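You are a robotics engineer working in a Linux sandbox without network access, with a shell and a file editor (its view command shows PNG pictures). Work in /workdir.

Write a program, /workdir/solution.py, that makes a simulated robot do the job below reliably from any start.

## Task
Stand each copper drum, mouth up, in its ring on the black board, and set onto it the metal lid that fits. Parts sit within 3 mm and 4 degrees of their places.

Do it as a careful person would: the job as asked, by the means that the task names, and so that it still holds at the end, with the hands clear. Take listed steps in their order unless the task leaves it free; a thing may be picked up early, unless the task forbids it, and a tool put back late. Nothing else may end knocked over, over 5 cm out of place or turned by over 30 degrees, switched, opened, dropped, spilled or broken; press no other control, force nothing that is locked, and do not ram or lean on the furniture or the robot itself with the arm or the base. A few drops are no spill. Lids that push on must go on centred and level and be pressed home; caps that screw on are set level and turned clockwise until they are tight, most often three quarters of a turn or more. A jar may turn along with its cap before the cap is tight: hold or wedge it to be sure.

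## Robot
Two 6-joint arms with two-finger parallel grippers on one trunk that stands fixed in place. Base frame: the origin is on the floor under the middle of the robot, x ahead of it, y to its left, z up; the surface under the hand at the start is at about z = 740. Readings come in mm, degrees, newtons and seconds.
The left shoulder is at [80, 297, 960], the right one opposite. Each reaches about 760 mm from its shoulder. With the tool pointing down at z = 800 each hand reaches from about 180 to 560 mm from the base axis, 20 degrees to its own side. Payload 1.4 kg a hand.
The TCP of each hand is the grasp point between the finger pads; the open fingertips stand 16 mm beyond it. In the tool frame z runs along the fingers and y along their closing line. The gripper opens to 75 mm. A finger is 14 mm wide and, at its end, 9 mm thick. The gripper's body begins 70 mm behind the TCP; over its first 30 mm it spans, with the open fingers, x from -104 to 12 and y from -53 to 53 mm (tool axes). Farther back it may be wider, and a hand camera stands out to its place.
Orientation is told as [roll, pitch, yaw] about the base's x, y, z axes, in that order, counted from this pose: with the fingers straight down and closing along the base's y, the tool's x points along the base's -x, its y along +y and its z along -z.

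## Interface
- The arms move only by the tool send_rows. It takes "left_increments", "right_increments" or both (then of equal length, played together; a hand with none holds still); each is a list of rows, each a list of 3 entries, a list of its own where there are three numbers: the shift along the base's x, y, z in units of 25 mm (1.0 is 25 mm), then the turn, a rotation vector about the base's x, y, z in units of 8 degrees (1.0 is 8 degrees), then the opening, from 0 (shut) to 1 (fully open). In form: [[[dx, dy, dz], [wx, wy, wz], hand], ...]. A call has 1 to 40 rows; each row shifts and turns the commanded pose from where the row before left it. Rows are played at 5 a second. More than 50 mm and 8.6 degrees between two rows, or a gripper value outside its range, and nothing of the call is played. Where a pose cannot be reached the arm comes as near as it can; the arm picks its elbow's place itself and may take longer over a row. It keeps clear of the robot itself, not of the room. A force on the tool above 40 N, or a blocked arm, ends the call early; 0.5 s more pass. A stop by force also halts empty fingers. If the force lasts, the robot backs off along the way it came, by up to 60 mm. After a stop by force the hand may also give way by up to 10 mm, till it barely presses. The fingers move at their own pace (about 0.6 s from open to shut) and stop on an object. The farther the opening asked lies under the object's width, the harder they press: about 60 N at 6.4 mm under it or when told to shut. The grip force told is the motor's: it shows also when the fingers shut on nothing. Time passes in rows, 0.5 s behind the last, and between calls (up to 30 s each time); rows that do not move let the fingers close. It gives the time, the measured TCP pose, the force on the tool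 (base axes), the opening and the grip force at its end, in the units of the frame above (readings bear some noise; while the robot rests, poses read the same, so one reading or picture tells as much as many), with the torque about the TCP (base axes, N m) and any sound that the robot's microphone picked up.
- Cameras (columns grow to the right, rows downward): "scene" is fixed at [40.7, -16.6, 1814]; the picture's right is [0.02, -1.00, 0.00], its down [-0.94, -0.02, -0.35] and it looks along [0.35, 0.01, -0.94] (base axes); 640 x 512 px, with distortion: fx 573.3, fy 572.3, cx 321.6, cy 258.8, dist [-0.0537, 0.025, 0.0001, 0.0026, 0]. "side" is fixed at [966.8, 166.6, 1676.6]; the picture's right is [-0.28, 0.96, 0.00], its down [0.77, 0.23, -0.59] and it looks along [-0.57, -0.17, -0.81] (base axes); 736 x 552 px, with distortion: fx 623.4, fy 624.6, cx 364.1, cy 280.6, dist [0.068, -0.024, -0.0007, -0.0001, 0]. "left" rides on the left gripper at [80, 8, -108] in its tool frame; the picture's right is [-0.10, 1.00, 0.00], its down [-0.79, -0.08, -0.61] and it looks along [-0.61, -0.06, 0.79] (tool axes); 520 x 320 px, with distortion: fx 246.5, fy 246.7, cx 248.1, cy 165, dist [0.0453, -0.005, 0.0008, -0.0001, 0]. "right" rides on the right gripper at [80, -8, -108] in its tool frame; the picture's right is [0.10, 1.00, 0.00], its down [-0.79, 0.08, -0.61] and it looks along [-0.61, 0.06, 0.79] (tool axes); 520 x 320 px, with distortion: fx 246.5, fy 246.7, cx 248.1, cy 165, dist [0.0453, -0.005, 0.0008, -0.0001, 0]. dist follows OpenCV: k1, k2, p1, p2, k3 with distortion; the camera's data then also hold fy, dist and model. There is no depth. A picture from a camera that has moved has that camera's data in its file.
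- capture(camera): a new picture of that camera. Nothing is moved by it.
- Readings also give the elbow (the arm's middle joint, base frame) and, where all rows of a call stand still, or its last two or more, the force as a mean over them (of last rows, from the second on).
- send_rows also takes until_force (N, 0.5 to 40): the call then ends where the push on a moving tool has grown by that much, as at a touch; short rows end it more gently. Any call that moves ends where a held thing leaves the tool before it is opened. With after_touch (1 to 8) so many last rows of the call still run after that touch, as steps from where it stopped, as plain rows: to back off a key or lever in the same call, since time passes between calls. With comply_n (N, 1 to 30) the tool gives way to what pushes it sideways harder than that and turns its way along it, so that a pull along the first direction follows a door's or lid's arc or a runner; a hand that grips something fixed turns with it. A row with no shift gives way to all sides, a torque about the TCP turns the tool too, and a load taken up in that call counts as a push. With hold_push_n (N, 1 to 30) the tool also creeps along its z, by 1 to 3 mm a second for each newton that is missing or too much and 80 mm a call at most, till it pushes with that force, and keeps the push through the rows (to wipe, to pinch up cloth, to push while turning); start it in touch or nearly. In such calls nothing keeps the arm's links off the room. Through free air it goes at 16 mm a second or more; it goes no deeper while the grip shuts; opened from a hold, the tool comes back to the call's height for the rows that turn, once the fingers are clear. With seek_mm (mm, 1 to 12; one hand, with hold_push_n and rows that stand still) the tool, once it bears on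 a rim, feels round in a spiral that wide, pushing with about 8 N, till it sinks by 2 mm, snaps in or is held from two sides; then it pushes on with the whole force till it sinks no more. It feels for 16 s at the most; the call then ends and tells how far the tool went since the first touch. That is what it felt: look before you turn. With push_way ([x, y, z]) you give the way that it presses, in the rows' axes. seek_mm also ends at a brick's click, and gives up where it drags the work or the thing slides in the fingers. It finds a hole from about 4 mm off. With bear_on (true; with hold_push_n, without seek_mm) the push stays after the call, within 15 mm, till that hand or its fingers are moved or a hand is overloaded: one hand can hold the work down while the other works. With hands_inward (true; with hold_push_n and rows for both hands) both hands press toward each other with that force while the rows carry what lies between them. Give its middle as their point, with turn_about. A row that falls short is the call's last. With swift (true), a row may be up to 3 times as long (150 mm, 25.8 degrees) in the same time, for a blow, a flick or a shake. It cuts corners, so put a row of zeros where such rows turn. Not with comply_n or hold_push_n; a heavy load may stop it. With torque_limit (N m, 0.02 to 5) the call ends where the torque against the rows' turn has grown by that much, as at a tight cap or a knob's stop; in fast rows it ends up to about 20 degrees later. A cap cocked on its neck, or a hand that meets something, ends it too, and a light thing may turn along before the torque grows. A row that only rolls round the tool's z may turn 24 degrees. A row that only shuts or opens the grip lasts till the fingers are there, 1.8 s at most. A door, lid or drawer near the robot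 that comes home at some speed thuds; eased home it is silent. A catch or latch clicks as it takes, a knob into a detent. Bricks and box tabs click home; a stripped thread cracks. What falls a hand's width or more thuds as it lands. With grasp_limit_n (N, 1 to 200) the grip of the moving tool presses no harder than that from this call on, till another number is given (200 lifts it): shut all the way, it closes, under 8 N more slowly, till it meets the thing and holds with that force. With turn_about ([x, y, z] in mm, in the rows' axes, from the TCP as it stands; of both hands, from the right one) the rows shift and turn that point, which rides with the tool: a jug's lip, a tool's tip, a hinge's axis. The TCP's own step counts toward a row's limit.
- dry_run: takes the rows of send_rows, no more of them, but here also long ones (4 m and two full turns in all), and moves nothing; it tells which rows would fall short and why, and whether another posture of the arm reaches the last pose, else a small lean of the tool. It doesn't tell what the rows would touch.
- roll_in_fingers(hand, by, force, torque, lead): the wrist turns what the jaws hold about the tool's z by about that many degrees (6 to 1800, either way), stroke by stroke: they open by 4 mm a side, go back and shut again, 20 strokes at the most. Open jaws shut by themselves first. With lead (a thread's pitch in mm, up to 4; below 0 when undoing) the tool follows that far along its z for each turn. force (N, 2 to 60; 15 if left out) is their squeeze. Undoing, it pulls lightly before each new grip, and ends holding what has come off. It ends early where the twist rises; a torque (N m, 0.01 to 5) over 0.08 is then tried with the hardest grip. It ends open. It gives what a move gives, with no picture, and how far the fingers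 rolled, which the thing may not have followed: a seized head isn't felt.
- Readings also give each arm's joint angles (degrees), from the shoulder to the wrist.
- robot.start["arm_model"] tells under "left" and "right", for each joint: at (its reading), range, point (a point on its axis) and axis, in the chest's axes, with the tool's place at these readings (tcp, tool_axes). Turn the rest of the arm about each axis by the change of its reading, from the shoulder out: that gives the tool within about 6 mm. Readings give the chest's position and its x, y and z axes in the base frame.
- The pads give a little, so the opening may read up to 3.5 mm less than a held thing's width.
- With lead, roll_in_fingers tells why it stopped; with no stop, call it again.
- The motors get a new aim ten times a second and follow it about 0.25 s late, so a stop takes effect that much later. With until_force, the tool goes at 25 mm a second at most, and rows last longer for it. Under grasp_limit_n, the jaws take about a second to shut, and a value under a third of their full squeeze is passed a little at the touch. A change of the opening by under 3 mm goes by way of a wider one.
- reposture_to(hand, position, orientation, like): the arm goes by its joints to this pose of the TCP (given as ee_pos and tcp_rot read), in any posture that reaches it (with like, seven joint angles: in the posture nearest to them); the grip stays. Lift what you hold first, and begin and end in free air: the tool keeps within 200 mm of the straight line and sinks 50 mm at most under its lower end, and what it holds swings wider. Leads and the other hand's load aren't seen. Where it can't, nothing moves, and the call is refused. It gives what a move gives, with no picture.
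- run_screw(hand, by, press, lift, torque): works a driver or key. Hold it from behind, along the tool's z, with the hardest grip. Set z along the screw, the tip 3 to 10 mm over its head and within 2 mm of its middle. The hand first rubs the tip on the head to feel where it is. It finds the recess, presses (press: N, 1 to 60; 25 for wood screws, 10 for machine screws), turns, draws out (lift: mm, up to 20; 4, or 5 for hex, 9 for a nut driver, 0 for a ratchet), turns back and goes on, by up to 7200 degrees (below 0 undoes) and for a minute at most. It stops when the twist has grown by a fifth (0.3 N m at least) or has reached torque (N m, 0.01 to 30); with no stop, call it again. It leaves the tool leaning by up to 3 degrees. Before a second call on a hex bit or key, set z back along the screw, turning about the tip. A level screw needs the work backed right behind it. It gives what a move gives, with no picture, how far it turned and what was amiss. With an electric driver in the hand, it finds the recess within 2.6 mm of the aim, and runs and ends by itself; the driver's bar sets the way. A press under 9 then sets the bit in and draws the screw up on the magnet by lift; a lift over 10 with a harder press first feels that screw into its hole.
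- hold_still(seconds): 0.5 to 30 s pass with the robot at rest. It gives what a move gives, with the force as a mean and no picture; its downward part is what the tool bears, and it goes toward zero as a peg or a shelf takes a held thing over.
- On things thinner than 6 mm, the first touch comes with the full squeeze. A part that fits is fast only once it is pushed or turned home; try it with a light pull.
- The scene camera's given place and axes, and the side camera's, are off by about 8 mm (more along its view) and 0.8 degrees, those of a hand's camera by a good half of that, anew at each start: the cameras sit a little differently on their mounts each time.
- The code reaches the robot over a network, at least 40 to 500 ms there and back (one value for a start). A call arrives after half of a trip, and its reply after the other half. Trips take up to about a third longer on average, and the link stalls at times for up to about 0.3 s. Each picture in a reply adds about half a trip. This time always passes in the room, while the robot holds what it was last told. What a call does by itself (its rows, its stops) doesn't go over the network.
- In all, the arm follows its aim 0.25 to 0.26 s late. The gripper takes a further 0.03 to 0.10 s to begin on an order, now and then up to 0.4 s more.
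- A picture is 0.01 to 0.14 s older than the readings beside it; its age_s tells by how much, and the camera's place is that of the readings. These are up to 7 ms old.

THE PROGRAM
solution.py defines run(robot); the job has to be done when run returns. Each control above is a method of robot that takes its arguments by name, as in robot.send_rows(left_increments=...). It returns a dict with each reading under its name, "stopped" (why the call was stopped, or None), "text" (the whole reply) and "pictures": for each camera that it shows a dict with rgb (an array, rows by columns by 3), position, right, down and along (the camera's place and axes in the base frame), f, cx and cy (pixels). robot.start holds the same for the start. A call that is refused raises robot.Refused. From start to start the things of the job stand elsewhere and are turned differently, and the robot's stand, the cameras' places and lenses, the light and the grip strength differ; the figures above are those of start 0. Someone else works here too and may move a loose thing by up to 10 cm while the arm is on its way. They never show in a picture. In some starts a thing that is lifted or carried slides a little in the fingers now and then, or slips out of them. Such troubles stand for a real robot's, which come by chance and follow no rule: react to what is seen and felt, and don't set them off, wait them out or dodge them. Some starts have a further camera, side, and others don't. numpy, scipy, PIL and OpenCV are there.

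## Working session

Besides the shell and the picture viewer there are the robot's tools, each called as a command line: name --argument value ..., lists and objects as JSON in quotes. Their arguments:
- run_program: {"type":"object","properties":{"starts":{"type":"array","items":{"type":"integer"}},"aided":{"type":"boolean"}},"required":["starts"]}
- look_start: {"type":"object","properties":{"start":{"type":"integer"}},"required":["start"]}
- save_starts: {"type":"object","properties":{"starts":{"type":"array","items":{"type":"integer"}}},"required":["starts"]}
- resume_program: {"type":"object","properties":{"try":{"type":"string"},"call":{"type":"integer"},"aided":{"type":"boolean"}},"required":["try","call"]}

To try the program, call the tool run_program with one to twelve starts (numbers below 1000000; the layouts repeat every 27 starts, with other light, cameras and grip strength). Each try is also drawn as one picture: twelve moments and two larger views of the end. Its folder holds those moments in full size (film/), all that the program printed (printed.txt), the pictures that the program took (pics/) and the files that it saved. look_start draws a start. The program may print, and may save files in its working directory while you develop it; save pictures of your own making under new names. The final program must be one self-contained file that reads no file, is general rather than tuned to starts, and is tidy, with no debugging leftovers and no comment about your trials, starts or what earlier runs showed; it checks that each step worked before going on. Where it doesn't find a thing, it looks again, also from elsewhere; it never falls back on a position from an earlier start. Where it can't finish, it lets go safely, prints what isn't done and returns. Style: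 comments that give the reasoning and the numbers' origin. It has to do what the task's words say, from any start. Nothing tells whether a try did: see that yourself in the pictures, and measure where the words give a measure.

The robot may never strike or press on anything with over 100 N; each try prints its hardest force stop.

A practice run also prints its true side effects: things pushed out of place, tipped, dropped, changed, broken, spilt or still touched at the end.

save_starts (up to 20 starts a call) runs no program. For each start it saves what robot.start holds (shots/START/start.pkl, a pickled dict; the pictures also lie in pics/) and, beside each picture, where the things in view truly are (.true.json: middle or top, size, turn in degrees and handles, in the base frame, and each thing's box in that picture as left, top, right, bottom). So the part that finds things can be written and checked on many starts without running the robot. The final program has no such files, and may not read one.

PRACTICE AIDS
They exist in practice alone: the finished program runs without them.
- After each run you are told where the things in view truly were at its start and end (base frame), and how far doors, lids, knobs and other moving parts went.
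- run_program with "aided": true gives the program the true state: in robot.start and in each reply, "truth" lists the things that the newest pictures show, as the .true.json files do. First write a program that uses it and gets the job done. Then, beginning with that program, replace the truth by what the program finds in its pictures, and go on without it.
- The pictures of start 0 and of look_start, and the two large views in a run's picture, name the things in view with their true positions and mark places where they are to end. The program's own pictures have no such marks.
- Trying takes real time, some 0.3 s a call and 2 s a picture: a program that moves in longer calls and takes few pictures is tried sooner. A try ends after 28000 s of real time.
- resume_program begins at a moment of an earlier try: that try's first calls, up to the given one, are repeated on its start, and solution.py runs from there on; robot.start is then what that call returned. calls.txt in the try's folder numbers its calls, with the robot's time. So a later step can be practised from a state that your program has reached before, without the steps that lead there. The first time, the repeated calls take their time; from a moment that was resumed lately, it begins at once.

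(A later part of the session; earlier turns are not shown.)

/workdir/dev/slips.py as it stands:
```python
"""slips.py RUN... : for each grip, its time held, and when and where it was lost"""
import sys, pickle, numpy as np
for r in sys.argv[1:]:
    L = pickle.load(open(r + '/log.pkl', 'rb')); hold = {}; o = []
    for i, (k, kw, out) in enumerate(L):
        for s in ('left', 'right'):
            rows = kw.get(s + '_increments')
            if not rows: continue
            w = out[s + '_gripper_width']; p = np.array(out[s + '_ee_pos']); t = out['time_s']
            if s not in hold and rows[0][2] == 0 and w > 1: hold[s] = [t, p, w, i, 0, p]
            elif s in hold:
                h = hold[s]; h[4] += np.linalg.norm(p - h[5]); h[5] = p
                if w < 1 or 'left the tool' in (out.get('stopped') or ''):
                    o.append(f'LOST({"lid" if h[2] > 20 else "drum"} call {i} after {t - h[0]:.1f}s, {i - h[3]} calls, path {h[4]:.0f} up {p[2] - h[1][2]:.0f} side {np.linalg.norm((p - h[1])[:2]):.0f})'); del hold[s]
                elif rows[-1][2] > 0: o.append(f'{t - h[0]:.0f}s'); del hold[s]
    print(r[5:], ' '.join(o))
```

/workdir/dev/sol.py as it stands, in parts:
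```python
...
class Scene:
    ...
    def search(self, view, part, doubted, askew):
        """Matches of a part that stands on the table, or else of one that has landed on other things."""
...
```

run_program --starts '[18,19,20,21,22,23,24,25,26]'

```text
start 18: the program ran to its end; ended at 393 s after 228 calls; force stops 0; side effects: none; picture: runs/013_start18/film.png
truly, at the start (base frame, mm): small sample drum middle [348.0, 350.0, 766.0], turned 103.0 degrees; small sample lid middle [494.0, -105.0, 764.0], turned -90.0 degrees; medium sample drum middle [474.0, 249.0, 770.0], turned 50.0 degrees; medium sample lid middle [354.0, -448.0, 764.0], turned -142.0 degrees; large sample drum middle [505.0, 37.0, 774.0], turned -90.0 degrees; large sample lid middle [492.0, -300.0, 764.0], turned -99.0 degrees
truly, at the end (base frame, mm): small sample drum middle [337.0, 105.0, 774.0], turned 86.0 degrees; small sample lid middle [336.0, 104.0, 817.0], turned -130.0 degrees; medium sample drum middle [338.0, -20.0, 778.0], turned 53.0 degrees; medium sample lid middle [338.0, -20.0, 825.0], turned -102.0 degrees; large sample drum middle [338.0, -156.0, 782.0], turned -19.0 degrees; large sample lid middle [338.0, -157.0, 833.0], turned -88.0 degrees
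73]   board 0.99 132 [ 0.2  3.1  2.   0.4 -0.4 -0.1]
[209 p 73]   OFFSET [ 0.3 -0.1 12. ] 0.4 height 11.0 aim [0. 0.]
[210 p 73]       mv r [339.3 102.  835.6] len 15.19 err [ 2.6  3.9  8.9  0.9 -0.4 -0. ] F [4.0, 6.4, 4.7]
[211 p 74]   held 0.92 1.0 112 30.7 [ 0.  0. -0. -0. -0.  0.] tcp in part [ 1.6 -0.3 42.9]
[211 p 74]   board 0.91 142 [-0.1  3.   1.7  0.3 -0.3 -0.1]
[211 p 74]   OFFSET [3.  4.8 5.7] 1.0 height -3.2 aim [0. 0.]
[212 p 74]       mv r [336.9  99.4 849.4] len 9.74 err [-0.3 -0.7 -0.2 -0.   0.1  0. ] F [5.6, 5.6, -1.5]
[213 p 75]   held 0.9 0.99 112 30.7 [-0.1 -0.   0.  -0.   0.1  0. ] tcp in part [ 1.6 -0.2 42.9]
[213 p 75]   board 0.99 145 [ 0.4  3.   2.6  0.4 -0.4 -0.1]
[213 p 75]   OFFSET [-3.  -3.4  9.5] 0.3 height 11.0 aim [-2.  -2.5]
[214 p 75]       mv r [337.5  99.3 850.3] len 1.91 err [ 0.4  0.4  3.8  0.1  0.  -0. ] F [-0.8, -1.9, -2.1]
[215 p 75]       mv r [337.5  99.3 850.3] len 3.81 err [ 0.9  1.5  2.6  0.3 -0.2  0. ] F [1.0, -0.2, 0.2]
[216 p 75]       mv r [337.5  99.3 850.3] len 3.11 err [-0.6 -0.3 -1.8 -0.1  0.   0. ] F [1.9, 1.5, 0.3]
[217 p 75]       mv r [337.5  99.3 850.3] len 1.94 err [-0.   0.8  0.5  0.1 -0.1  0.1] F [-3.8, -6.5, -1.7]
[218 p 76]   held 0.92 1.0 112 30.7 [ 0.  -0.   0.1 -0.1  0.1  0. ] tcp in part [ 1.6 -0.2 42.9]
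[218 p 76]   board 0.97 137 [ 0.3  2.6  1.9  0.4 -0.3 -0.1]
[218 p 76]   OFFSET [-1.6 -1.6 11.9] 0.1 height 11.0 aim [-2.  -2.5]
[219 p 76]       mv r [337.4  99.1 834.8] len 15.72 err [ 0.4  1.8  4.3  0.5 -0.4  0. ] F [0.6, 1.0, 2.0]
[220 p 77]   held 0.92 1.0 112 30.7 [ 0.   0.  -0.1  0.1 -0.1 -0. ] tcp in part [ 1.6 -0.2 42.9]
[220 p 77]   board 0.99 149 [ 0.1  2.9  2.   0.4 -0.3 -0.1]
[220 p 77]   OFFSET [-1.  -0.6  0.4] 0.8 height -3.8 aim [-2.  -2.5]
[223 p 77]       mv r [327.1  98.7 878.6] len 40.0 err [-0.2  0.4 -3.2 -0.3  0.2  0. ] F [0.2, -1.5, -2.2]
[224 p 78]   board 0.99 148 [ 0.7  2.5  3.   0.3 -0.3 -0.2]
[224 p 78]   INSPECT small lid 0.91 [-1.1 -0.7 -0.3] 0.1 at [337.9  99.5 793. ]
[225 p 78]       mv r [327.1  99.  905. ] len 29.55 err [-0.2  0.8  1.7  0.2 -0.1  0.1] F [-1.0, -2.4, -3.1]
[226 p 78]       mv r [ 137.2 -537.9 1000. ] len 671.77 err [ 1.8 -1.1  2.1 -0.9 -0.2  0.2] F [2.3, -3.8, 1.7]
[228 p 79]   confirm small lid 0.94 [-0.1 -0.3  1.6  0.1 -0.1 -0. ]
[228 p 79]   confirm medium lid 0.94 [-0.1  0.1  1.5  0.  -0.1 -0. ]
[228 p 79]   confirm large lid 0.94 [ 0.2  0.3  0.4  0.1  0.1 -0. ]
All drums stand in their rings with their lids on.
cpu 54.471678665000006

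start 19: the program ran to its end; ended at 402 s after 228 calls; force stops 0; side effects: none; picture: runs/013_start19/film.png
truly, at the start (base frame, mm): small sample drum middle [418.0, 175.0, 766.0], turned 169.0 degrees; small sample lid middle [526.0, -214.0, 764.0], turned -90.0 degrees; medium sample drum middle [616.0, 147.0, 770.0], turned -72.0 degrees; medium sample lid middle [397.0, -478.0, 764.0], turned -16.0 degrees; large sample drum middle [540.0, -70.0, 774.0], turned -90.0 degrees; large sample lid middle [585.0, -408.0, 764.0], turned 23.0 degrees
truly, at the end (base frame, mm): small sample drum middle [373.0, -2.0, 774.0], turned 175.0 degrees; small sample lid middle [373.0, -2.0, 817.0], turned -92.0 degrees; medium sample drum middle [371.0, -125.0, 778.0], turned -132.0 degrees; medium sample lid middle [371.0, -125.0, 825.0], turned 24.0 degrees; large sample drum middle [373.0, -264.0, 782.0], turned -19.0 degrees; large sample lid middle [373.0, -264.0, 833.0], turned 49.0 degrees
69]   see small lid 0.92 1.0 114 [ 0.8  1.3  0.7 -0.1 -0.  -0. ]
[207 p 69]   miss [  1.8  -2.2 -27.1]
[208 p 69]       mv r [ 540.5 -200.2  783.3] len 27.22 err [ 0.7  0.4  0.3  0.1 -0.1  0.1] F [-10.5, -2.5, 1.5]
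[209 p 70]   see small lid 0.91 1.0 99 [-0.1  0.5 -0.1 -0.   0.  -0. ]
[209 p 70]   miss [-0.5  0.2 -0.8]
[210 p 70]   shut 30.5
[211 p 70]       mv r [ 541.8 -199.7  813.1] len 30.0 err [-2.2 -0.1 -3.3 -0.3  0.8  0.1] F [0.0, -1.1, -2.8]
[212 p 71]   held 0.91 1.0 107 30.5 [-0.4  0.5  0.8  0.2  0.  -0. ] tcp in part [ 0.7 -0.2 41.1]
[213 p 71]       mv r [ 539.3 -199.6  916.1] len 105.79 err [-0.4 -0.4  0.3  0.   0.2 -0.2] F [2.2, 0.3, -3.3]
[214 p 71]       mv r [380.9   5.4 916.1] len 259.22 err [ 1.8  2.5  1.4  0.6 -0.9  0.2] F [4.7, 3.9, -0.1]
[215 p 71]       mv r [380.9   5.4 867.1] len 50.48 err [ 0.1  0.9 -0.4  0.1  0.1 -0.3] F [0.0, 0.4, 0.5]
[216 p 72]   held 0.92 1.0 109 30.1 [-1.3 -0.2 -4.2 -0.2  1.4  0. ] tcp in part [ 0.9 -0.2 45.4]
[216 p 72]   board 0.98 131 [ 2.1  2.9  2.8  0.7 -0.2 -0.1]
[216 p 72]   OFFSET [-3.8 -1.  24.1] 1.9 height 11.0 aim [0. 0.]
[217 p 72]       mv r [383.1   7.  853.7] len 13.3 err [ 1.  -0.2  0.2 -0.1 -0.3 -0.1] F [4.0, 4.4, -0.8]
[218 p 73]   held 0.92 1.0 109 30.1 [ 0.   0.  -0.1  0.   0.1  0. ] tcp in part [ 0.8 -0.2 45.4]
[218 p 73]   board 0.98 127 [ 2.5  3.4  2.9  0.8 -0.3  0. ]
[218 p 73]   OFFSET [ 0.9 -0.3 11.1] 0.1 height 11.0 aim [0. 0.]
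[219 p 73]       mv r [382.9   7.6 839.8] len 14.29 err [ 0.2 -0.8  2.5 -0.2  0.2 -0.1] F [1.3, 0.9, 3.4]
[220 p 74]   held 0.92 1.0 109 30.1 [ 0.   0.  -0.   0.  -0.3 -0. ] tcp in part [ 0.9 -0.2 45.5]
[220 p 74]   board 0.96 137 [ 1.6  3.6  2.9  0.7 -0.1 -0.1]
[220 p 74]   OFFSET [ 0.3 -0.9 -0.3] 0.2 height -3.2 aim [0. 0.]
[223 p 74]       mv r [375.6   6.3 881.9] len 40.0 err [-0.5  0.3 -0.9 -0.   0.1  0.2] F [-1.7, -2.3, -3.4]
[224 p 75]   board 0.98 135 [ 1.8  4.   3.3  0.6 -0.3  0. ]
[224 p 75]   INSPECT small lid 0.93 [ 0.3 -0.9 -0.5] 0.2 at [380.1   5.6 793. ]
[225 p 75]       mv r [375.2   6.7 905. ] len 23.42 err [ 0.5  0.  -0.4 -0.  -0.   0. ] F [-0.1, -1.0, -1.9]
[226 p 75]       mv r [ 137.1 -537.9 1000. ] len 602.2 err [ 1.7  0.2  3.8 -0.9 -0.2  0.2] F [1.1, 1.3, -0.6]
[228 p 76]   confirm small lid 0.92 [-0.1 -0.7  1.   0.2 -0.2 -0. ]
[228 p 76]   confirm medium lid 0.94 [ 0.2 -0.4  1.3  0.1  0.1 -0. ]
[228 p 76]   confirm large lid 0.94 [ 0.3 -0.   1.   0.1  0.2 -0. ]
All drums stand in their rings with their lids on.
cpu 57.605391929999996

start 20: the program ran to its end; ended at 393 s after 199 calls; force stops 0; side effects: none; picture: runs/013_start20/film.png
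truly, at the start (base frame, mm): small sample drum middle [367.0, 170.0, 766.0], turned 149.0 degrees; small sample lid middle [439.0, -361.0, 764.0], turned -160.0 degrees; medium sample drum middle [505.0, 28.0, 770.0], turned -85.0 degrees; medium sample lid middle [348.0, -564.0, 764.0], turned 134.0 degrees; large sample drum middle [470.0, -140.0, 774.0], turned -90.0 degrees; large sample lid middle [519.0, -516.0, 764.0], turned -157.0 degrees; leaflet middle [762.0, -210.0, 873.0], turned -90.0 degrees
truly, at the end (base frame, mm): small sample drum middle [302.0, -72.0, 774.0], turned 158.0 degrees; small sample lid middle [302.0, -71.0, 817.0], turned -140.0 degrees; medium sample drum middle [301.0, -196.0, 778.0], turned -3.0 degrees; medium sample lid middle [301.0, -196.0, 825.0], turned -176.0 degrees; large sample drum middle [301.0, -335.0, 782.0], turned -98.0 degrees; large sample lid middle [301.0, -335.0, 833.0], turned -37.0 degrees
[178 p 60]       mv r [ 454.8 -355.   782. ] len 28.83 err [ 0.1 -0.3  1.3 -0.1  0.3 -0. ] F [0.6, -0.1, 1.8]
[179 p 61]   see small lid 0.91 1.0 105 [ 0.1  0.3  0.   0.  -0.1  0. ]
[179 p 61]   miss [-0.2 -0.4 -0.9]
[180 p 61]   shut 31.0
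[181 p 61]       mv r [ 454.8 -355.2  812. ] len 30.0 err [-2.1  0.1 -3.  -0.2  0.3 -0. ] F [-1.2, -0.4, -3.0]
[182 p 62]   held 0.91 1.0 104 31.0 [ 0.1 -0.4  1.1  0.1  0.1 -0. ] tcp in part [-0.1  0.1 40.8]
[183 p 62]       mv r [ 452.7 -355.1  915.8] len 107.08 err [ 0.4  0.3  0.3 -0.  -0.1  0. ] F [-0.5, -0.1, -3.4]
[184 p 62]       mv r [312.2 -67.3 915.8] len 320.19 err [ 1.4 -0.4 -3.5  0.5  0.1  0.1] F [6.2, 3.8, -0.4]
[185 p 62]       mv r [312.2 -67.3 866.8] len 45.56 err [ 0.5 -2.6 -2.1 -0.2 -0.4 -0. ] F [1.4, 0.0, 0.7]
[186 p 63]   held 0.91 1.0 104 31.0 [-0.  -0.1  0.2 -0.   0.1 -0. ] tcp in part [-0.1  0.2 40.6]
[186 p 63]   board 0.99 191 [-0.7  1.   1.1  0.   0.2  0. ]
[186 p 63]   OFFSET [ 0.9 -3.7 29.6] 0.5 height 11.0 aim [0. 0.]
[187 p 63]       mv r [311.8 -66.2 845.8] len 18.93 err [ 0.1  0.9 -0.5  0.1 -0.1  0.1] F [0.8, 0.0, 1.6]
[188 p 63]       mv r [311.8 -66.2 845.8] len 1.06 err [-0.1  0.5  0.8 -0.   0.3 -0. ] F [-4.7, -3.6, -1.4]
[189 p 64]   held 0.91 1.0 104 31.0 [-0.   0.   0.  -0.2  0.   0. ] tcp in part [-0.2  0.1 40.6]
[189 p 64]   board 0.98 192 [-0.9  0.9  1.3  0.1  0.3 -0. ]
[189 p 64]   OFFSET [-0.5  0.8 11.1] 0.5 height 11.0 aim [0. 0.]
[190 p 64]       mv r [311.6 -66.6 831.9] len 14.36 err [ 0.5  1.   3.3 -0.2  0.1 -0. ] F [1.8, 0.5, 4.2]
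[191 p 65]   held 0.91 1.0 104 31.0 [ 0.1  0.   0.   0.1 -0.4  0. ] tcp in part [-0.   0.1 40.6]
[191 p 65]   board 0.99 193 [-0.1  1.1  0.8  0.1  0.1 -0. ]
[191 p 65]   OFFSET [-0.4  0.7  0.2] 0.2 height -3.2 aim [0. 0.]
[194 p 65]       mv r [312.  -65.1 875.4] len 40.0 err [ 0.7  1.2 -0.7 -0.   0.1 -0. ] F [0.2, -1.2, -2.5]
[195 p 66]   board 0.98 192 [-0.9  0.9  1.2  0.1  0.2  0.1]
[195 p 66]   INSPECT small lid 0.91 [-0.5  0.7  0. ] 0.1 at [312.2 -67.4 793. ]
[196 p 66]       mv r [312.5 -63.9 905. ] len 30.41 err [ 0.3  0.  -0.7  0.  -0.1  0. ] F [0.8, 0.0, -3.0]
[197 p 66]       mv r [ 137.2 -538.  1000. ] len 514.59 err [-1.8  5.1 -0.8  0.4  0.4  0.2] F [0.4, -0.9, -0.9]
[199 p 67]   confirm small lid 0.94 [ 0.1 -0.9  1.7  0.3 -0.2 -0. ]
[199 p 67]   confirm medium lid 0.94 [ 0.4 -0.4  0.6  0.1 -0.  -0. ]
[199 p 67]   confirm large lid 0.94 [ 0.4 -0.  -0.6  0.   0.   0. ]
All drums stand in their rings with their lids on.
cpu 47.931964194

start 21: the program ran to its end; ended at 418 s after 232 calls; force stops 0; side effects: none; picture: runs/013_start21/film.png
truly, at the start (base frame, mm): small sample drum middle [330.0, 79.0, 766.0], turned 34.0 degrees; small sample lid middle [529.0, -298.0, 764.0], turned -92.0 degrees; medium sample drum middle [459.0, 158.0, 770.0], turned 38.0 degrees; medium sample lid middle [360.0, -600.0, 764.0], turned -63.0 degrees; large sample drum middle [540.0, -140.0, 774.0], turned -90.0 degrees; large sample lid middle [501.0, -500.0, 764.0], turned -119.0 degrees
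truly, at the end (base frame, mm): small sample drum middle [372.0, -73.0, 774.0], turned 1.0 degrees; small sample lid middle [371.0, -73.0, 817.0], turned -31.0 degrees; medium sample drum middle [373.0, -195.0, 778.0], turned 13.0 degrees; medium sample lid middle [373.0, -196.0, 825.0], turned -13.0 degrees; large sample drum middle [373.0, -334.0, 782.0], turned -70.0 degrees; large sample lid middle [373.0, -333.0, 833.0], turned -179.0 degrees
0.2]
[211 p 68]       mv r [ 528.9 -293.3  782.1] len 3.54 err [ 0.8 -0.6 -0.7  0.  -0.2  0.1] F [-0.9, -0.8, -1.9]
[212 p 69]   see small lid 0.91 1.0 101 [ 0.1  0.1  1.1  0.1 -0.1  0. ]
[212 p 69]   miss [-0.4  0.2  1.6]
[213 p 69]   shut 30.5
[214 p 69]       mv r [ 531.2 -294.3  814.5] len 30.0 err [ 1.   0.  -1.5  0.  -0.2 -0. ] F [0.3, -0.6, -3.4]
[215 p 70]   held 0.91 1.0 104 30.5 [-0.6  0.7 -2.8 -0.2  0.2 -0. ] tcp in part [ 1.4  0.  42.1]
[216 p 70]       mv r [ 531.8 -294.1  886.1] len 73.1 err [-0.1 -0.2  2.2 -0.  -0.1  0. ] F [6.3, 0.1, -0.9]
[217 p 70]       mv r [370.9 -69.3 886.1] len 276.58 err [ 2.1  1.   1.1  0.3 -0.1 -0.1] F [5.3, 3.3, -0.6]
[218 p 70]       mv r [370.9 -69.3 868.1] len 19.3 err [ 0.7  0.8 -0.   0.1  0.1 -0. ] F [-0.9, 0.6, 0.7]
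[219 p 71]   held 0.91 1.0 104 30.5 [-0.  -0.1  0.  -0.1  0.1  0. ] tcp in part [ 1.3  0.  42.1]
[219 p 71]   board 0.98 172 [-2.5  1.9  1.2  0.2  0.3 -0.1]
[219 p 71]   OFFSET [ 2.5 -0.8 31.3] 0.2 height 11.0 aim [0. 0.]
[220 p 71]       mv r [369.  -67.8 847.7] len 20.51 err [ 1.4  0.7 -0.7  0.1 -0.2 -0.1] F [0.8, -0.2, 0.5]
[221 p 71]       mv r [369.  -67.8 847.7] len 1.73 err [-0.4 -0.2  0.  -0.1  0.2 -0.1] F [2.2, 0.9, -1.2]
[222 p 72]   held 0.91 1.0 104 30.5 [-0. -0. -0.  0.  0.  0.] tcp in part [ 1.3  0.1 42.1]
[222 p 72]   board 0.98 161 [-2.9  2.1  1.3  0.4  0.2  0. ]
[222 p 72]   OFFSET [ 0.4 -0.3 10.5] 0.4 height 11.0 aim [0. 0.]
[223 p 72]       mv r [368.2 -67.8 834. ] len 13.75 err [-0.  -0.7  2.2 -0.2  0.2 -0.1] F [1.9, 0.9, 3.3]
[224 p 73]   held 0.91 1.0 104 30.5 [ 0.2  0.   0.  -0.  -0.3 -0. ] tcp in part [ 1.4 -0.  42.1]
[224 p 73]   board 0.99 162 [-1.8  2.1  0.2  0.5  0.1  0. ]
[224 p 73]   OFFSET [-0.9 -0.7 -0. ] 0.3 height -3.2 aim [0. 0.]
[227 p 73]       mv r [367.9 -68.9 876.8] len 40.0 err [ 0.9  0.7  1.2 -0.   0.1 -0. ] F [-0.5, 0.3, -2.0]
[228 p 74]   board 0.99 165 [-2.1  1.7  1.5  0.3  0.1 -0. ]
[228 p 74]   INSPECT small lid 0.92 [-0.9 -0.8 -0.3] 0.2 at [369.6 -69.6 793. ]
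[229 p 74]       mv r [369.  -68.3 905. ] len 27.07 err [-0.8 -0.5  1.6  0.  -0.1 -0. ] F [0.2, -1.0, -1.9]
[230 p 74]       mv r [ 137.  -537.8 1000. ] len 531.19 err [ 1.3 -0.9 -1.1 -0.2  0.2  0.2] F [1.9, -6.4, 3.0]
[232 p 75]   confirm small lid 0.91 [-0.3 -1.3  0.9  0.1 -0.1 -0. ]
[232 p 75]   confirm medium lid 0.94 [-0.  -0.6  0.6  0.2 -0.1 -0. ]
[232 p 75]   confirm large lid 0.94 [ 0.1  0.3 -1.1  0.2 -0.1  0. ]
All drums stand in their rings with their lids on.
cpu 59.028345744000006

start 22: the program ran to its end; ended at 581 s after 286 calls; force stops 0; side effects: none; picture: runs/013_start22/film.png
truly, at the start (base frame, mm): small sample drum middle [340.0, 109.0, 766.0], turned 27.0 degrees; small sample lid middle [455.0, -307.0, 764.0], turned -92.0 degrees; medium sample drum middle [516.0, 131.0, 770.0], turned -53.0 degrees; medium sample lid middle [375.0, -562.0, 764.0], turned -152.0 degrees; large sample drum middle [470.0, -140.0, 774.0], turned -90.0 degrees; large sample lid middle [591.0, -490.0, 764.0], turned 143.0 degrees
truly, at the end (base frame, mm): small sample drum middle [302.0, -72.0, 774.0], turned 36.0 degrees; small sample lid middle [302.0, -71.0, 817.0], turned -64.0 degrees; medium sample drum middle [302.0, -196.0, 778.0], turned -66.0 degrees; medium sample lid middle [302.0, -196.0, 825.0], turned -73.0 degrees; large sample drum middle [302.0, -334.0, 782.0], turned -89.0 degrees; large sample lid middle [302.0, -334.0, 833.0], turned 52.0 degrees

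[265 p 89]   see small lid 0.92 1.0 119 [-0.4  0.5  0.3 -0.1  0.2 -0. ]
[265 p 89]   miss [  0.9   0.2 -27.2]
[266 p 89]       mv r [ 447.9 -319.   780. ] len 27.19 err [ 0.4 -0.2  0.1  0.1  0.   0. ] F [1.6, -0.3, 2.1]
[267 p 90]   see small lid 0.92 1.0 112 [ 0.   0.4 -0.2 -0.1 -0.3  0. ]
[267 p 90]   miss [-0.4  0.1 -0.4]
[268 p 90]   shut 31.1
[269 p 90]       mv r [ 448.  -319.   809.9] len 30.0 err [-0.3  0.  -3.   0.   0.  -0. ] F [1.2, -0.9, -3.7]
[270 p 91]   held 0.92 1.0 111 31.1 [ 0.2  0.6  0.2  0.2  0.2 -0. ] tcp in part [ 0.4 -0.4 41.2]
[271 p 91]       mv r [ 447.6 -318.4  885.2] len 78.17 err [-0.2 -0.3 -1.9  0.   0.1 -0. ] F [-0.1, 0.0, -3.3]
[272 p 91]       mv r [299.1 -71.1 885.2] len 288.63 err [ 1.5  0.9 -0.1  0.4 -0.5 -0.1] F [3.5, 3.0, -1.1]
[273 p 91]       mv r [299.1 -71.1 867.2] len 17.97 err [ 0.9  0.8 -1.4  0.2 -0.2  0. ] F [2.6, 0.4, 0.3]
[274 p 92]   held 0.92 1.0 111 31.0 [-0.   0.1 -0.1  0.1 -0.1 -0. ] tcp in part [ 0.5 -0.5 41.3]
[274 p 92]   board 0.98 197 [-1.4  1.3  0.5  0.2  0.   0.1]
[274 p 92]   OFFSET [ 2.3  0.3 30.8] 0.4 height 11.0 aim [0. 0.]
[275 p 92]       mv r [297.7 -70.1 846.1] len 19.96 err [ 0.   0.3 -0.1  0.1 -0.1  0. ] F [1.2, 1.0, 0.0]
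[276 p 93]   held 0.91 0.99 111 31.0 [ 0.  -0.  -0.   0.1 -0.4 -0. ] tcp in part [ 0.7 -0.4 41.3]
[276 p 93]   board 0.99 193 [-1.8  1.4  0.6  0.2  0.   0.1]
[276 p 93]   OFFSET [ 0.4  0.3 10.8] 0.5 height 11.0 aim [0. 0.]
[277 p 93]       mv r [297.5 -70.  832.1] len 14.04 err [ 0.6 -0.3  2.8  0.   0.  -0.1] F [0.7, 0.7, 3.4]
[278 p 94]   held 0.92 1.0 111 31.0 [ 0.1 -0.  -0.1  0.1 -0.  -0. ] tcp in part [ 0.7 -0.4 41.4]
[278 p 94]   board 0.98 186 [-1.2  0.5  0.4  0.2  0.  -0.1]
[278 p 94]   OFFSET [-0.3  0.6 -0. ] 0.1 height -3.2 aim [0. 0.]
[281 p 94]       mv r [304.  -69.3 874.9] len 40.0 err [-0.2  0.5  1.5 -0.1  0.2  0.1] F [-0.9, 1.2, -2.3]
[282 p 95]   board 0.98 189 [-0.4 -0.2  1.1  0.1 -0.  -0.2]
[282 p 95]   INSPECT small lid 0.92 [-0.4  0.5  0. ] 0.3 at [298.6 -70.8 793. ]
[283 p 95]       mv r [303.6 -68.7 905. ] len 28.35 err [-0.1 -0.2  0.2  0.  -0.  -0. ] F [0.1, 0.0, -2.6]
[284 p 95]       mv r [ 137.3 -537.8 1000. ] len 506.36 err [ 1.3 -0.2  2.1 -0.6 -0.2  0.2] F [2.3, -3.8, 1.9]
[286 p 96]   confirm small lid 0.94 [ 0.1 -0.4  0.7  0.  -0.1 -0. ]
[286 p 96]   confirm medium lid 0.93 [ 0.1  0.2  1.7  0.2 -0.1 -0. ]
[286 p 96]   confirm large lid 0.91 [ 0.3  0.9  1.  -0.   0.  -0. ]
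All drums stand in their rings with their lids on.
cpu 77.520050189

start 23: the program ran to its end; ended at 477 s after 245 calls; force stops 0; side effects: none; picture: runs/013_start23/film.png
truly, at the start (base frame, mm): small sample drum middle [349.0, 134.0, 766.0], turned 133.0 degrees; small sample lid middle [529.0, -282.0, 764.0], turned -90.0 degrees; medium sample drum middle [484.0, 64.0, 770.0], turned -25.0 degrees; medium sample lid middle [322.0, -495.0, 764.0], turned -25.0 degrees; large sample drum middle [570.0, -98.0, 774.0], turned -80.0 degrees; large sample lid middle [539.0, -528.0, 764.0], turned 76.0 degrees
truly, at the end (base frame, mm): small sample drum middle [372.0, -73.0, 774.0], turned 152.0 degrees; small sample lid middle [372.0, -73.0, 817.0], turned -134.0 degrees; medium sample drum middle [372.0, -196.0, 778.0], turned 180.0 degrees; medium sample lid middle [371.0, -196.0, 825.0], turned 25.0 degrees; large sample drum middle [373.0, -333.0, 782.0], turned -27.0 degrees; large sample lid middle [374.0, -334.0, 833.0], turned -154.0 degrees
.1  1.9]
[224 p 73]   shut 30.8
[225 p 73]       mv r [ 528.6 -285.6  811.4] len 30.0 err [ 0.7 -0.   0.9  0.1 -0.1  0. ] F [-0.6, -0.4, -4.6]
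[226 p 74]   held 0.91 1.0 104 30.8 [-0.1 -0.2 -0.   0.   0.1  0. ] tcp in part [ 1.   0.  39.1]
[227 p 74]       mv r [ 529.2 -285.   914.1] len 101.74 err [ 0.5  0.8  2.1  0.1 -0.   0.2] F [-2.8, -0.6, -3.3]
[228 p 74]       mv r [372.7 -75.9 914.1] len 260.84 err [ 1.9  1.9  0.9  0.5 -0.6  0.3] F [4.6, 2.4, 0.1]
[229 p 74]       mv r [372.7 -75.9 865.1] len 49.96 err [ 0.4  1.3 -2.7  0.1 -0.2  0.2] F [1.0, 0.5, 1.3]
[230 p 75]   held 0.91 1.0 106 30.1 [-1.1 -0.2 -3.7 -0.2  1.3  0. ] tcp in part [ 1.1  0.  42.8]
[230 p 75]   board 0.98 172 [-0.1  3.   0.9  0.5  0.   0. ]
[230 p 75]   OFFSET [-0.4 -1.2 24.6] 1.3 height 11.0 aim [0. 0.]
[231 p 75]       mv r [372.7 -73.7 848.8] len 13.63 err [ 1.1 -0.3  1.9  0.2 -0.3 -0. ] F [4.8, 3.2, -0.6]
[232 p 75]       mv r [372.7 -73.7 848.8] len 2.16 err [-0.7 -1.  -2.2  0.  -0.1  0. ] F [-1.5, -1.6, -0.5]
[233 p 75]       mv r [372.7 -73.7 848.8] len 2.54 err [ 0.7  0.4 -1.6 -0.2 -0.1  0.1] F [-3.6, -3.3, -1.9]
[234 p 75]       mv r [372.7 -73.7 848.8] len 1.81 err [ 0.5 -1.1 -0.  -0.2  0.1 -0.2] F [4.1, 2.6, -2.6]
[235 p 76]   held 0.91 1.0 106 30.1 [-0.  0. -0. -0. -0.  0.] tcp in part [ 1.1 -0.  42.8]
[235 p 76]   board 0.98 172 [-0.3  3.   1.5  0.5  0.1 -0.1]
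[235 p 76]   OFFSET [-0.3 -0.3 10.3] 0.3 height 11.0 aim [0. 0.]
[236 p 76]       mv r [372.9 -73.8 835.3] len 13.47 err [-0.3 -0.2  2.4 -0.3  0.2  0.2] F [2.9, 1.9, 2.5]
[237 p 77]   held 0.91 1.0 106 30.1 [ 0.1  0.  -0.   0.  -0.3 -0. ] tcp in part [ 1.2 -0.1 42.8]
[237 p 77]   board 0.98 172 [ 0.2  3.2  0.7  0.6  0.  -0.1]
[237 p 77]   OFFSET [-0.5 -0.6  0. ] 0.3 height -3.2 aim [0. 0.]
[240 p 77]       mv r [371.2 -74.2 878.2] len 40.0 err [ 0.9 -0.3 -0.1  0.3 -0.4 -0. ] F [0.5, 1.3, -1.9]
[241 p 78]   board 0.98 177 [ 0.2  3.   1.5  0.5  0.  -0. ]
[241 p 78]   INSPECT small lid 0.92 [-0.5 -0.6 -0.3] 0.3 at [371.7 -76.1 793. ]
[242 p 78]       mv r [372.2 -74.3 905. ] len 26.59 err [ 0.2  0.2 -0.3  0.  -0.   0. ] F [-1.1, -1.7, -2.3]
[243 p 78]       mv r [ 137.2 -537.7 1000. ] len 528.49 err [-0.6  3.4  1.9  0.1  0.3  0.1] F [0.4, 1.7, -2.4]
[245 p 79]   confirm small lid 0.94 [ 0.1 -0.2 -0.4 -0.1 -0.   0. ]
[245 p 79]   confirm medium lid 0.94 [ 0.2  0.4  0.3 -0.1  0.2 -0. ]
[245 p 79]   confirm large lid 0.94 [ 0.5  0.6 -0.8 -0.2  0.1  0. ]
All drums stand in their rings with their lids on.
cpu 69.218652608

start 24: the program ran to its end; ended at 380 s after 212 calls; force stops 0; side effects: none; picture: runs/013_start24/film.png
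truly, at the start (base frame, mm): small sample drum middle [363.0, 142.0, 766.0], turned 45.0 degrees; small sample lid middle [507.0, -255.0, 764.0], turned -60.0 degrees; medium sample drum middle [574.0, 117.0, 770.0], turned 35.0 degrees; medium sample lid middle [359.0, -510.0, 764.0], turned -89.0 degrees; large sample drum middle [505.0, -105.0, 774.0], turned -90.0 degrees; large sample lid middle [550.0, -438.0, 764.0], turned -33.0 degrees
truly, at the end (base frame, mm): small sample drum middle [338.0, -37.0, 774.0], turned 66.0 degrees; small sample lid middle [337.0, -37.0, 817.0], turned -69.0 degrees; medium sample drum middle [337.0, -161.0, 778.0], turned 4.0 degrees; medium sample lid middle [337.0, -161.0, 825.0], turned -49.0 degrees; large sample drum middle [338.0, -298.0, 782.0], turned -69.0 degrees; large sample lid middle [339.0, -298.0, 833.0], turned 87.0 degrees
1  0.5  0. ] F [0.3, -0.6, -2.7]
[193 p 69]   held 0.91 1.0 103 30.7 [ 1.1 -0.3  1.8  0.  -0.2  0. ] tcp in part [-0.5 -0.1 40.7]
[194 p 69]       mv r [ 509.4 -247.3  884.7] len 77.39 err [ 0.4  0.2 -0.4 -0.3  0.1  0.1] F [8.6, 0.6, -0.9]
[195 p 69]       mv r [338.4 -31.8 884.7] len 275.22 err [ 1.5  0.1  1.8  0.4 -0.6  0.1] F [5.9, 2.8, -0.6]
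[196 p 69]       mv r [338.4 -31.8 866.7] len 19.82 err [ 0.1 -0.  -0.6  0.1 -0.3  0.2] F [0.9, -0.8, 1.1]
[197 p 70]   held 0.91 1.0 103 30.7 [-0.1 -0.   0.1 -0.   0.1  0. ] tcp in part [-0.5 -0.1 40.6]
[197 p 70]   board 0.98 187 [-2.5  2.8  0.9  0.4  0.3 -0. ]
[197 p 70]   OFFSET [ 2.6 -2.2 30.9] 0.6 height 11.0 aim [0. 0.]
[198 p 70]       mv r [336.3 -29.7 846.3] len 20.13 err [ 0.4  0.4 -0.6 -0.1 -0.2  0.1] F [1.2, 0.1, 1.6]
[199 p 71]   held 0.91 1.0 103 30.7 [ 0.   0.   0.1 -0.1 -0.   0. ] tcp in part [-0.6 -0.2 40.5]
[199 p 71]   board 0.99 179 [-2.6  3.   0.6  0.5  0.1  0.1]
[199 p 71]   OFFSET [ 1.2  0.4 10.6] 0.4 height 11.0 aim [0. 0.]
[200 p 71]       mv r [335.7 -29.9 846.3] len 1.32 err [ 1.5 -0.1  1.8  0.1 -0.3 -0.1] F [4.3, 3.7, -1.3]
[201 p 71]       mv r [335.7 -29.9 846.3] len 2.32 err [ 0.   0.4  0.8 -0.  -0.1  0.1] F [0.3, -0.3, 1.5]
[202 p 72]   held 0.91 1.0 103 30.7 [ 0.  -0.   0.1 -0.  -0.1 -0. ] tcp in part [-0.5 -0.2 40.5]
[202 p 72]   board 0.99 180 [-2.3  2.6  0.6  0.5  0.1  0.2]
[202 p 72]   OFFSET [ 0.1  0.7 12. ] 0.3 height 11.0 aim [0. 0.]
[203 p 72]       mv r [335.9 -30.1 831.8] len 15.44 err [-0.5  0.1  3.  -0.1 -0.1 -0.1] F [0.5, 0.6, 3.0]
[204 p 73]   held 0.91 1.0 103 30.7 [-0. -0. -0.  0. -0.  0.] tcp in part [-0.4 -0.1 40.5]
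[204 p 73]   board 0.98 181 [-2.   2.4  0.2  0.6  0.1  0.1]
[204 p 73]   OFFSET [-0.8  0.  -0.2] 0.2 height -3.4 aim [0. 0.]
[207 p 73]       mv r [335.9 -31.1 875.2] len 40.0 err [-1.8 -0.6 -0.  -0.3  0.3  0.1] F [-0.9, 0.2, -2.2]
[208 p 74]   board 0.98 185 [-2.3  2.2  1.4  0.3  0.1  0. ]
[208 p 74]   INSPECT small lid 0.91 [-0.8 -0.1 -0.4] 0.2 at [338.9 -31.6 793. ]
[209 p 74]       mv r [334.2 -31.5 905. ] len 29.97 err [-0.8 -1.1 -0.5  0.  -0.1  0. ] F [-0.2, 0.1, -3.5]
[210 p 74]       mv r [ 137.1 -537.9 1000. ] len 550.37 err [ 0.2  0.2  2.4 -0.4  0.3  0.1] F [2.6, -3.9, 1.9]
[212 p 75]   confirm small lid 0.94 [-0.  -0.7  2.   0.4 -0.3 -0. ]
[212 p 75]   confirm medium lid 0.94 [ 0.1 -0.7 -0.3 -0.   0.   0. ]
[212 p 75]   confirm large lid 0.94 [-0.  -0.2 -1.   0.1 -0.1  0. ]
All drums stand in their rings with their lids on.
cpu 58.837424212

start 25: the program ran to its end; ended at 476 s after 247 calls; force stops 0; side effects: none; picture: runs/013_start25/film.png
truly, at the start (base frame, mm): small sample drum middle [416.0, 269.0, 766.0], turned 8.0 degrees; small sample lid middle [494.0, -176.0, 764.0], turned -90.0 degrees; medium sample drum middle [556.0, 176.0, 770.0], turned -67.0 degrees; medium sample lid middle [323.0, -489.0, 764.0], turned -22.0 degrees; large sample drum middle [505.0, -34.0, 774.0], turned -90.0 degrees; large sample lid middle [502.0, -348.0, 764.0], turned -78.0 degrees
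truly, at the end (base frame, mm): small sample drum middle [338.0, 34.0, 774.0], turned 9.0 degrees; small sample lid middle [338.0, 35.0, 817.0], turned -120.0 degrees; medium sample drum middle [337.0, -90.0, 778.0], turned -45.0 degrees; medium sample lid middle [337.0, -90.0, 825.0], turned 27.0 degrees; large sample drum middle [338.0, -229.0, 782.0], turned -48.0 degrees; large sample lid middle [338.0, -228.0, 833.0], turned -59.0 degrees
 p 73]       mv r [ 499.1 -183.4  781.4] len 27.53 err [-1.2  0.1 -0.9 -0.1  0.1 -0.1] F [2.0, 0.5, 0.7]
[227 p 74]   see small lid 0.91 1.0 102 [-0.4  1.6  0.2  0.  -0.1  0. ]
[227 p 74]   miss [ 1.  -0.5  1.2]
[228 p 74]   shut 30.7
[229 p 74]       mv r [ 497.4 -184.   810. ] len 30.0 err [-1.3 -0.6 -2.7 -0.1  0.3  0.1] F [-0.7, -0.4, -3.0]
[230 p 75]   held 0.91 1.0 102 30.7 [ 0.7  0.1  0.4  0.   0.  -0. ] tcp in part [-1.6 -0.1 39.4]
[231 p 75]       mv r [ 496.  -184.3  914.4] len 107.05 err [-2.   1.6 -0.4  0.1  0.2 -0. ] F [9.1, 3.4, -0.6]
[232 p 75]       mv r [343.9  29.3 914.4] len 259.75 err [ 1.4 -2.   1.3  0.4 -0.   0.2] F [-5.5, -6.3, -2.7]
[233 p 75]       mv r [343.9  29.3 865.4] len 50.36 err [ 0.  -0.7  2.   0.3 -0.4 -0.1] F [1.3, -0.2, 0.6]
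[234 p 76]   held 0.91 1.0 102 30.7 [-0.1 -0.1  0.2 -0.1  0.4  0. ] tcp in part [-1.8 -0.  39.2]
[234 p 76]   board 0.98 171 [-1.1  3.4  1.9  0.3  0.2 -0. ]
[234 p 76]   OFFSET [ 1.1 -3.7 32.4] 0.2 height 11.0 aim [0. 0.]
[235 p 76]       mv r [342.9  32.2 845.9] len 21.71 err [-1.   0.7 -1.7 -0.   0.3  0.2] F [2.8, 2.0, 0.3]
[236 p 76]       mv r [342.9  32.2 845.9] len 2.15 err [ 0.3 -0.  -0.1 -0.1 -0.1  0.1] F [5.4, 5.5, -2.1]
[237 p 77]   held 0.91 1.0 102 30.7 [ 0.   0.   0.1 -0.1 -0.3 -0. ] tcp in part [-1.7 -0.2 39.2]
[237 p 77]   board 0.98 173 [-0.5  3.4  2.2  0.5 -0.  -0. ]
[237 p 77]   OFFSET [ 0.   0.1 10.1] 0.5 height 11.0 aim [0. 0.]
[238 p 77]       mv r [343.5  31.9 832.3] len 13.3 err [-0.3  0.4  3.  -0.1 -0.2 -0. ] F [0.6, 1.1, 2.3]
[239 p 78]   held 0.91 1.0 102 30.7 [ 0.  -0.   0.  -0.1 -0.1 -0. ] tcp in part [-1.6 -0.2 39.1]
[239 p 78]   board 0.97 175 [-0.7  3.   1.5  0.5  0.1 -0.1]
[239 p 78]   OFFSET [-0.1  0.6  0.3] 0.4 height -3.2 aim [0. 0.]
[242 p 78]       mv r [342.9  32.  875.6] len 40.0 err [ 0.6 -0.  -0.7 -0.   0.   0. ] F [-0.1, -0.8, -3.2]
[243 p 79]   board 0.97 175 [-0.5  3.1  2.1  0.5  0.1 -0. ]
[243 p 79]   INSPECT small lid 0.91 [-0.2  0.7  0.2] 0.1 at [345.5  29.8 793. ]
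[244 p 79]       mv r [343.5  32.2 905. ] len 30.39 err [ 0.1 -0.4 -2.7 -0.   0.1 -0. ] F [-4.6, -4.1, -2.0]
[245 p 79]       mv r [ 137.1 -538.  1000. ] len 613.92 err [ 1.7 -0.1  3.6 -0.7  0.3  0.3] F [2.2, -2.7, 1.1]
[247 p 80]   confirm small lid 0.93 [-0.2 -0.4  1.1  0.2 -0.3 -0. ]
[247 p 80]   confirm medium lid 0.94 [-0.  -0.   0.2  0.1 -0.1 -0. ]
[247 p 80]   confirm large lid 0.94 [-0.1  0.2  0.3 -0.1 -0.1 -0. ]
All drums stand in their rings with their lids on.
cpu 69.06448280900001

start 26: the program ran to its end; ended at 535 s after 256 calls; force stops 0; side effects: none; picture: runs/013_start26/film.png
truly, at the start (base frame, mm): small sample drum middle [413.0, 174.0, 766.0], turned 91.0 degrees; small sample lid middle [489.0, -237.0, 764.0], turned -82.0 degrees; medium sample drum middle [627.0, 165.0, 770.0], turned 83.0 degrees; medium sample lid middle [350.0, -501.0, 764.0], turned 108.0 degrees; large sample drum middle [505.0, -34.0, 774.0], turned -90.0 degrees; large sample lid middle [547.0, -447.0, 764.0], turned 111.0 degrees
truly, at the end (base frame, mm): small sample drum middle [337.0, 33.0, 774.0], turned 92.0 degrees; small sample lid middle [336.0, 33.0, 817.0], turned -82.0 degrees; medium sample drum middle [338.0, -91.0, 778.0], turned 44.0 degrees; medium sample lid middle [338.0, -90.0, 825.0], turned 158.0 degrees; large sample drum middle [338.0, -228.0, 782.0], turned -59.0 degrees; large sample lid middle [338.0, -228.0, 833.0], turned 42.0 degrees
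8.4, -1.7, -3.0]
[237 p 79]       mv r [332.6  30.2 915.3] len 309.49 err [-0.2  0.9 -0.   0.4 -0.2  0. ] F [-2.3, -3.4, -2.9]
[238 p 79]       mv r [332.6  30.2 866.3] len 49.01 err [ 0.4  1.2  0.7 -0.1 -0.4  0. ] F [0.1, 0.2, 1.0]
[239 p 80]   held 0.91 1.0 103 31.2 [-0.1 -0.1  0.2 -0.   0.2 -0. ] tcp in part [ 0.  -0.1 40. ]
[239 p 80]   board 1.0 182 [-1.8  2.8  1.4  0.2  0.1 -0.2]
[239 p 80]   OFFSET [ 1.8 -1.3 31.8] 0.5 height 11.0 aim [0. 0.]
[240 p 80]       mv r [331.4  32.7 845.9] len 20.85 err [ 0.1  0.3 -0.6 -0.  -0.2 -0.1] F [0.7, -0.2, 0.5]
[241 p 81]   held 0.91 1.0 103 31.2 [-0.   0.   0.  -0.2  0.2  0. ] tcp in part [-0.1 -0.2 40. ]
[241 p 81]   board 0.99 175 [-2.3  3.3  1.2  0.5 -0.  -0. ]
[241 p 81]   OFFSET [ 1.2 -0.1 10.1] 0.5 height 11.0 aim [0. 0.]
[242 p 81]       mv r [330.1  32.6 846.2] len 1.49 err [ 0.3 -0.1 -2.3 -0.2  0.2 -0. ] F [6.0, 6.2, -2.2]
[243 p 81]       mv r [330.1  32.6 846.2] len 2.28 err [ 0.5  0.5  1.7  0.1 -0.2 -0. ] F [4.7, 3.2, -1.2]
[244 p 81]       mv r [330.1  32.6 846.2] len 1.85 err [-0.9 -0.7 -1.5 -0.   0.2 -0. ] F [-1.8, -3.8, 0.0]
[245 p 81]       mv r [330.1  32.6 846.2] len 1.87 err [-0.4 -0.5 -1.3 -0.2  0.2 -0. ] F [-5.9, -5.3, -1.9]
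[246 p 82]   held 0.91 1.0 103 31.2 [-0.   0.   0.   0.2 -0.2 -0. ] tcp in part [ 0.1 -0.1 40. ]
[246 p 82]   board 0.99 177 [-2.2  2.5  1.6  0.3 -0.  -0. ]
[246 p 82]   OFFSET [-0.7  0.2  9.7] 0.2 height 11.0 aim [0. 0.]
[247 p 82]       mv r [330.5  32.2 831.9] len 13.17 err [ 0.  -1.   3.1 -0.2 -0.  -0.2] F [-0.4, -0.3, 2.9]
[248 p 83]   held 0.91 1.0 103 31.2 [ 0.1  0.   0.1  0.  -0.2 -0. ] tcp in part [ 0.2 -0.1 39.9]
[248 p 83]   board 0.98 180 [-1.1  2.3  0.6  0.5 -0.1 -0.1]
[248 p 83]   OFFSET [-1.  -0.8  0.2] 0.4 height -3.4 aim [0. 0.]
[251 p 83]       mv r [330.6  31.4 875.5] len 40.0 err [-0.8 -0.2  1.1  0.  -0.1  0. ] F [0.2, -1.5, -3.5]
[252 p 84]   board 1.0 178 [-1.4  2.6  2.3  0.4 -0.1 -0. ]
[252 p 84]   INSPECT small lid 0.91 [-1.  -0.8 -0. ] 0.2 at [332.5  30.3 793. ]
[253 p 84]       mv r [329.8  31.3 905. ] len 28.38 err [ 0.9  0.3  1.   0.2 -0.1 -0. ] F [0.2, -1.4, -2.4]
[254 p 84]       mv r [ 137.1 -537.8 1000. ] len 608.65 err [-1.1  2.   1.5 -0.3  0.4 -0.1] F [2.0, -5.3, 2.7]
[256 p 85]   confirm small lid 0.92 [-0.1 -0.4 -0.   0.2 -0.1 -0. ]
[256 p 85]   confirm medium lid 0.94 [-0.1 -0.5  0.7  0.1 -0.1 -0. ]
[256 p 85]   confirm large lid 0.94 [ 0.1 -0.2 -0.8  0.1  0.   0. ]
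All drums stand in their rings with their lids on.
cpu 79.652637708
```

```bash
cd /workdir && rm -rf src_v3 && cp -r src src_v3 && cat > dev/events.sh <<'EOF'
#!/bin/sh
for r in "$@"; do echo "== $r"; grep -E "did not work|found|Traceback|Error|Not in" $r/printed.txt | awk '!(/found/ && NR<=6)' | cut -c1-110; done
EOF
chmod +x dev/events.sh; dev/events.sh runs/013_*; python3 dev/slips.py runs/013_* 2>&1 | cut -c1-200; grep -h "INSPECT" runs/013_*/printed.txt | awk '{print}' | python3 -c "
import sys,re,numpy as np
R={}
for l in sys.stdin:
    m=re.search(r'INSPECT (\w+ \w+) (\S+) \[(.*?)\] (\S+)',l); R.setdefault(m[1],[]).append([float(m[2])]+[float(x) for x in m[3].split()]+[float(m[4])])
np.set_printoptions(suppress=True,precision=2)
for k,a in R.items(): a=np.array(a); print(k,len(a),'min',a.min(0),'max',a.max(0))
"
```

```text
== runs/013_start18
== runs/013_start19
A step did not work: the small drum is not where it was seen.
[ 40 p 15]   found small drum 0.93 [472.9 165.9 740. ] 0.0
A step did not work: the right arm stopped in row 6 (right hand): the held thing left the tool; the commanded 
[144 p 49]   found large lid 0.94 [ 603.7 -395.2  740. ] 0.0
== runs/013_start20
== runs/013_start21
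== runs/013_start22
A step did not work: the left arm stopped in row 13 (left hand): the held thing left the tool; the commanded p
[ 76 p 27]   found medium drum 0.83 [513.4 110.1 740. ] 0.0
A step did not work: the right arm stopped in row 9 (right hand): the held thing left the tool; the commanded 
[198 p 68]   found medium lid 0.94 [ 377.8 -549.   740. ] 0.0
A step did not work: the right arm stopped in row 8 (right hand): the held thing left the tool; the commanded 
[215 p 73]   found medium lid 0.94 [ 380.5 -547.5  740. ] 0.0
A step did not work: the right arm stopped in row 1 (right hand): the held thing left the tool; the commanded 
[260 p 87]   found small lid 0.94 [ 449.  -319.7  740. ] 0.0
== runs/013_start23
A step did not work: the medium drum is not where it was seen.
[ 66 p 24]   found medium drum 0.9 [560.9  66.1 740. ] 0.0
== runs/013_start24
== runs/013_start25
A step did not work: the medium drum is not where it was seen.
[ 71 p 27]   found medium drum 0.81 [640.  155.5 740. ] 0.0
== runs/013_start26
A step did not work: the small drum is not where it was seen.
[ 40 p 15]   found small drum 0.87 [416.9 246.  740. ] 0.0
A step did not work: the medium drum stands where this grasp does not fit.
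013_start18 18s 26s 36s 20s 27s 29s
013_start19 18s 26s 21s LOST(lid call 138 after 4.6s, 3 calls, path 106 up 106 side 6) 20s 20s 17s
013_start20 18s 24s 25s 21s 26s 23s
013_start21 19s 17s 20s 30s 21s 20s 19s
013_start22 20s LOST(drum call 70 after 9.0s, 4 calls, path 337 up 104 side 240) 46s 40s 26s LOST(lid call 192 after 5.3s, 3 calls, path 125 up 125 side 1) LOST(lid call 209 after 5.2s, 3 calls, path 
013_start23 20s 23s 21s 34s 25s 22s 24s
013_start24 17s 22s 32s 32s 19s 23s
013_start25 24s 22s 25s 21s 31s 21s 21s
013_start26 24s 21s 24s 32s 28s 24s 28s
small drum 9 min [ 0.83 -0.1  -1.6  -0.    0.1 ] max [ 0.91  1.1  -0.3   0.6   0.3 ]
medium drum 9 min [ 0.74 -1.3  -0.9   0.2   0.  ] max [0.91 1.7  0.3  0.6  0.6 ]
large drum 9 min [ 0.58 -0.4  -0.7  -0.5   0.1 ] max [0.86 1.5  1.3  0.4  0.4 ]
large lid 9 min [ 0.82 -0.5  -0.2  -0.5   0.1 ] max [0.92 1.4  0.9  0.2  1.3 ]
medium lid 9 min [ 0.92 -1.   -0.9  -0.1   0.1 ] max [0.93 0.3  0.2  0.4  0.3 ]
small lid 9 min [ 0.91 -1.1  -0.9  -0.5   0.1 ] max [0.93 0.3  0.7  0.2  0.3 ]
```

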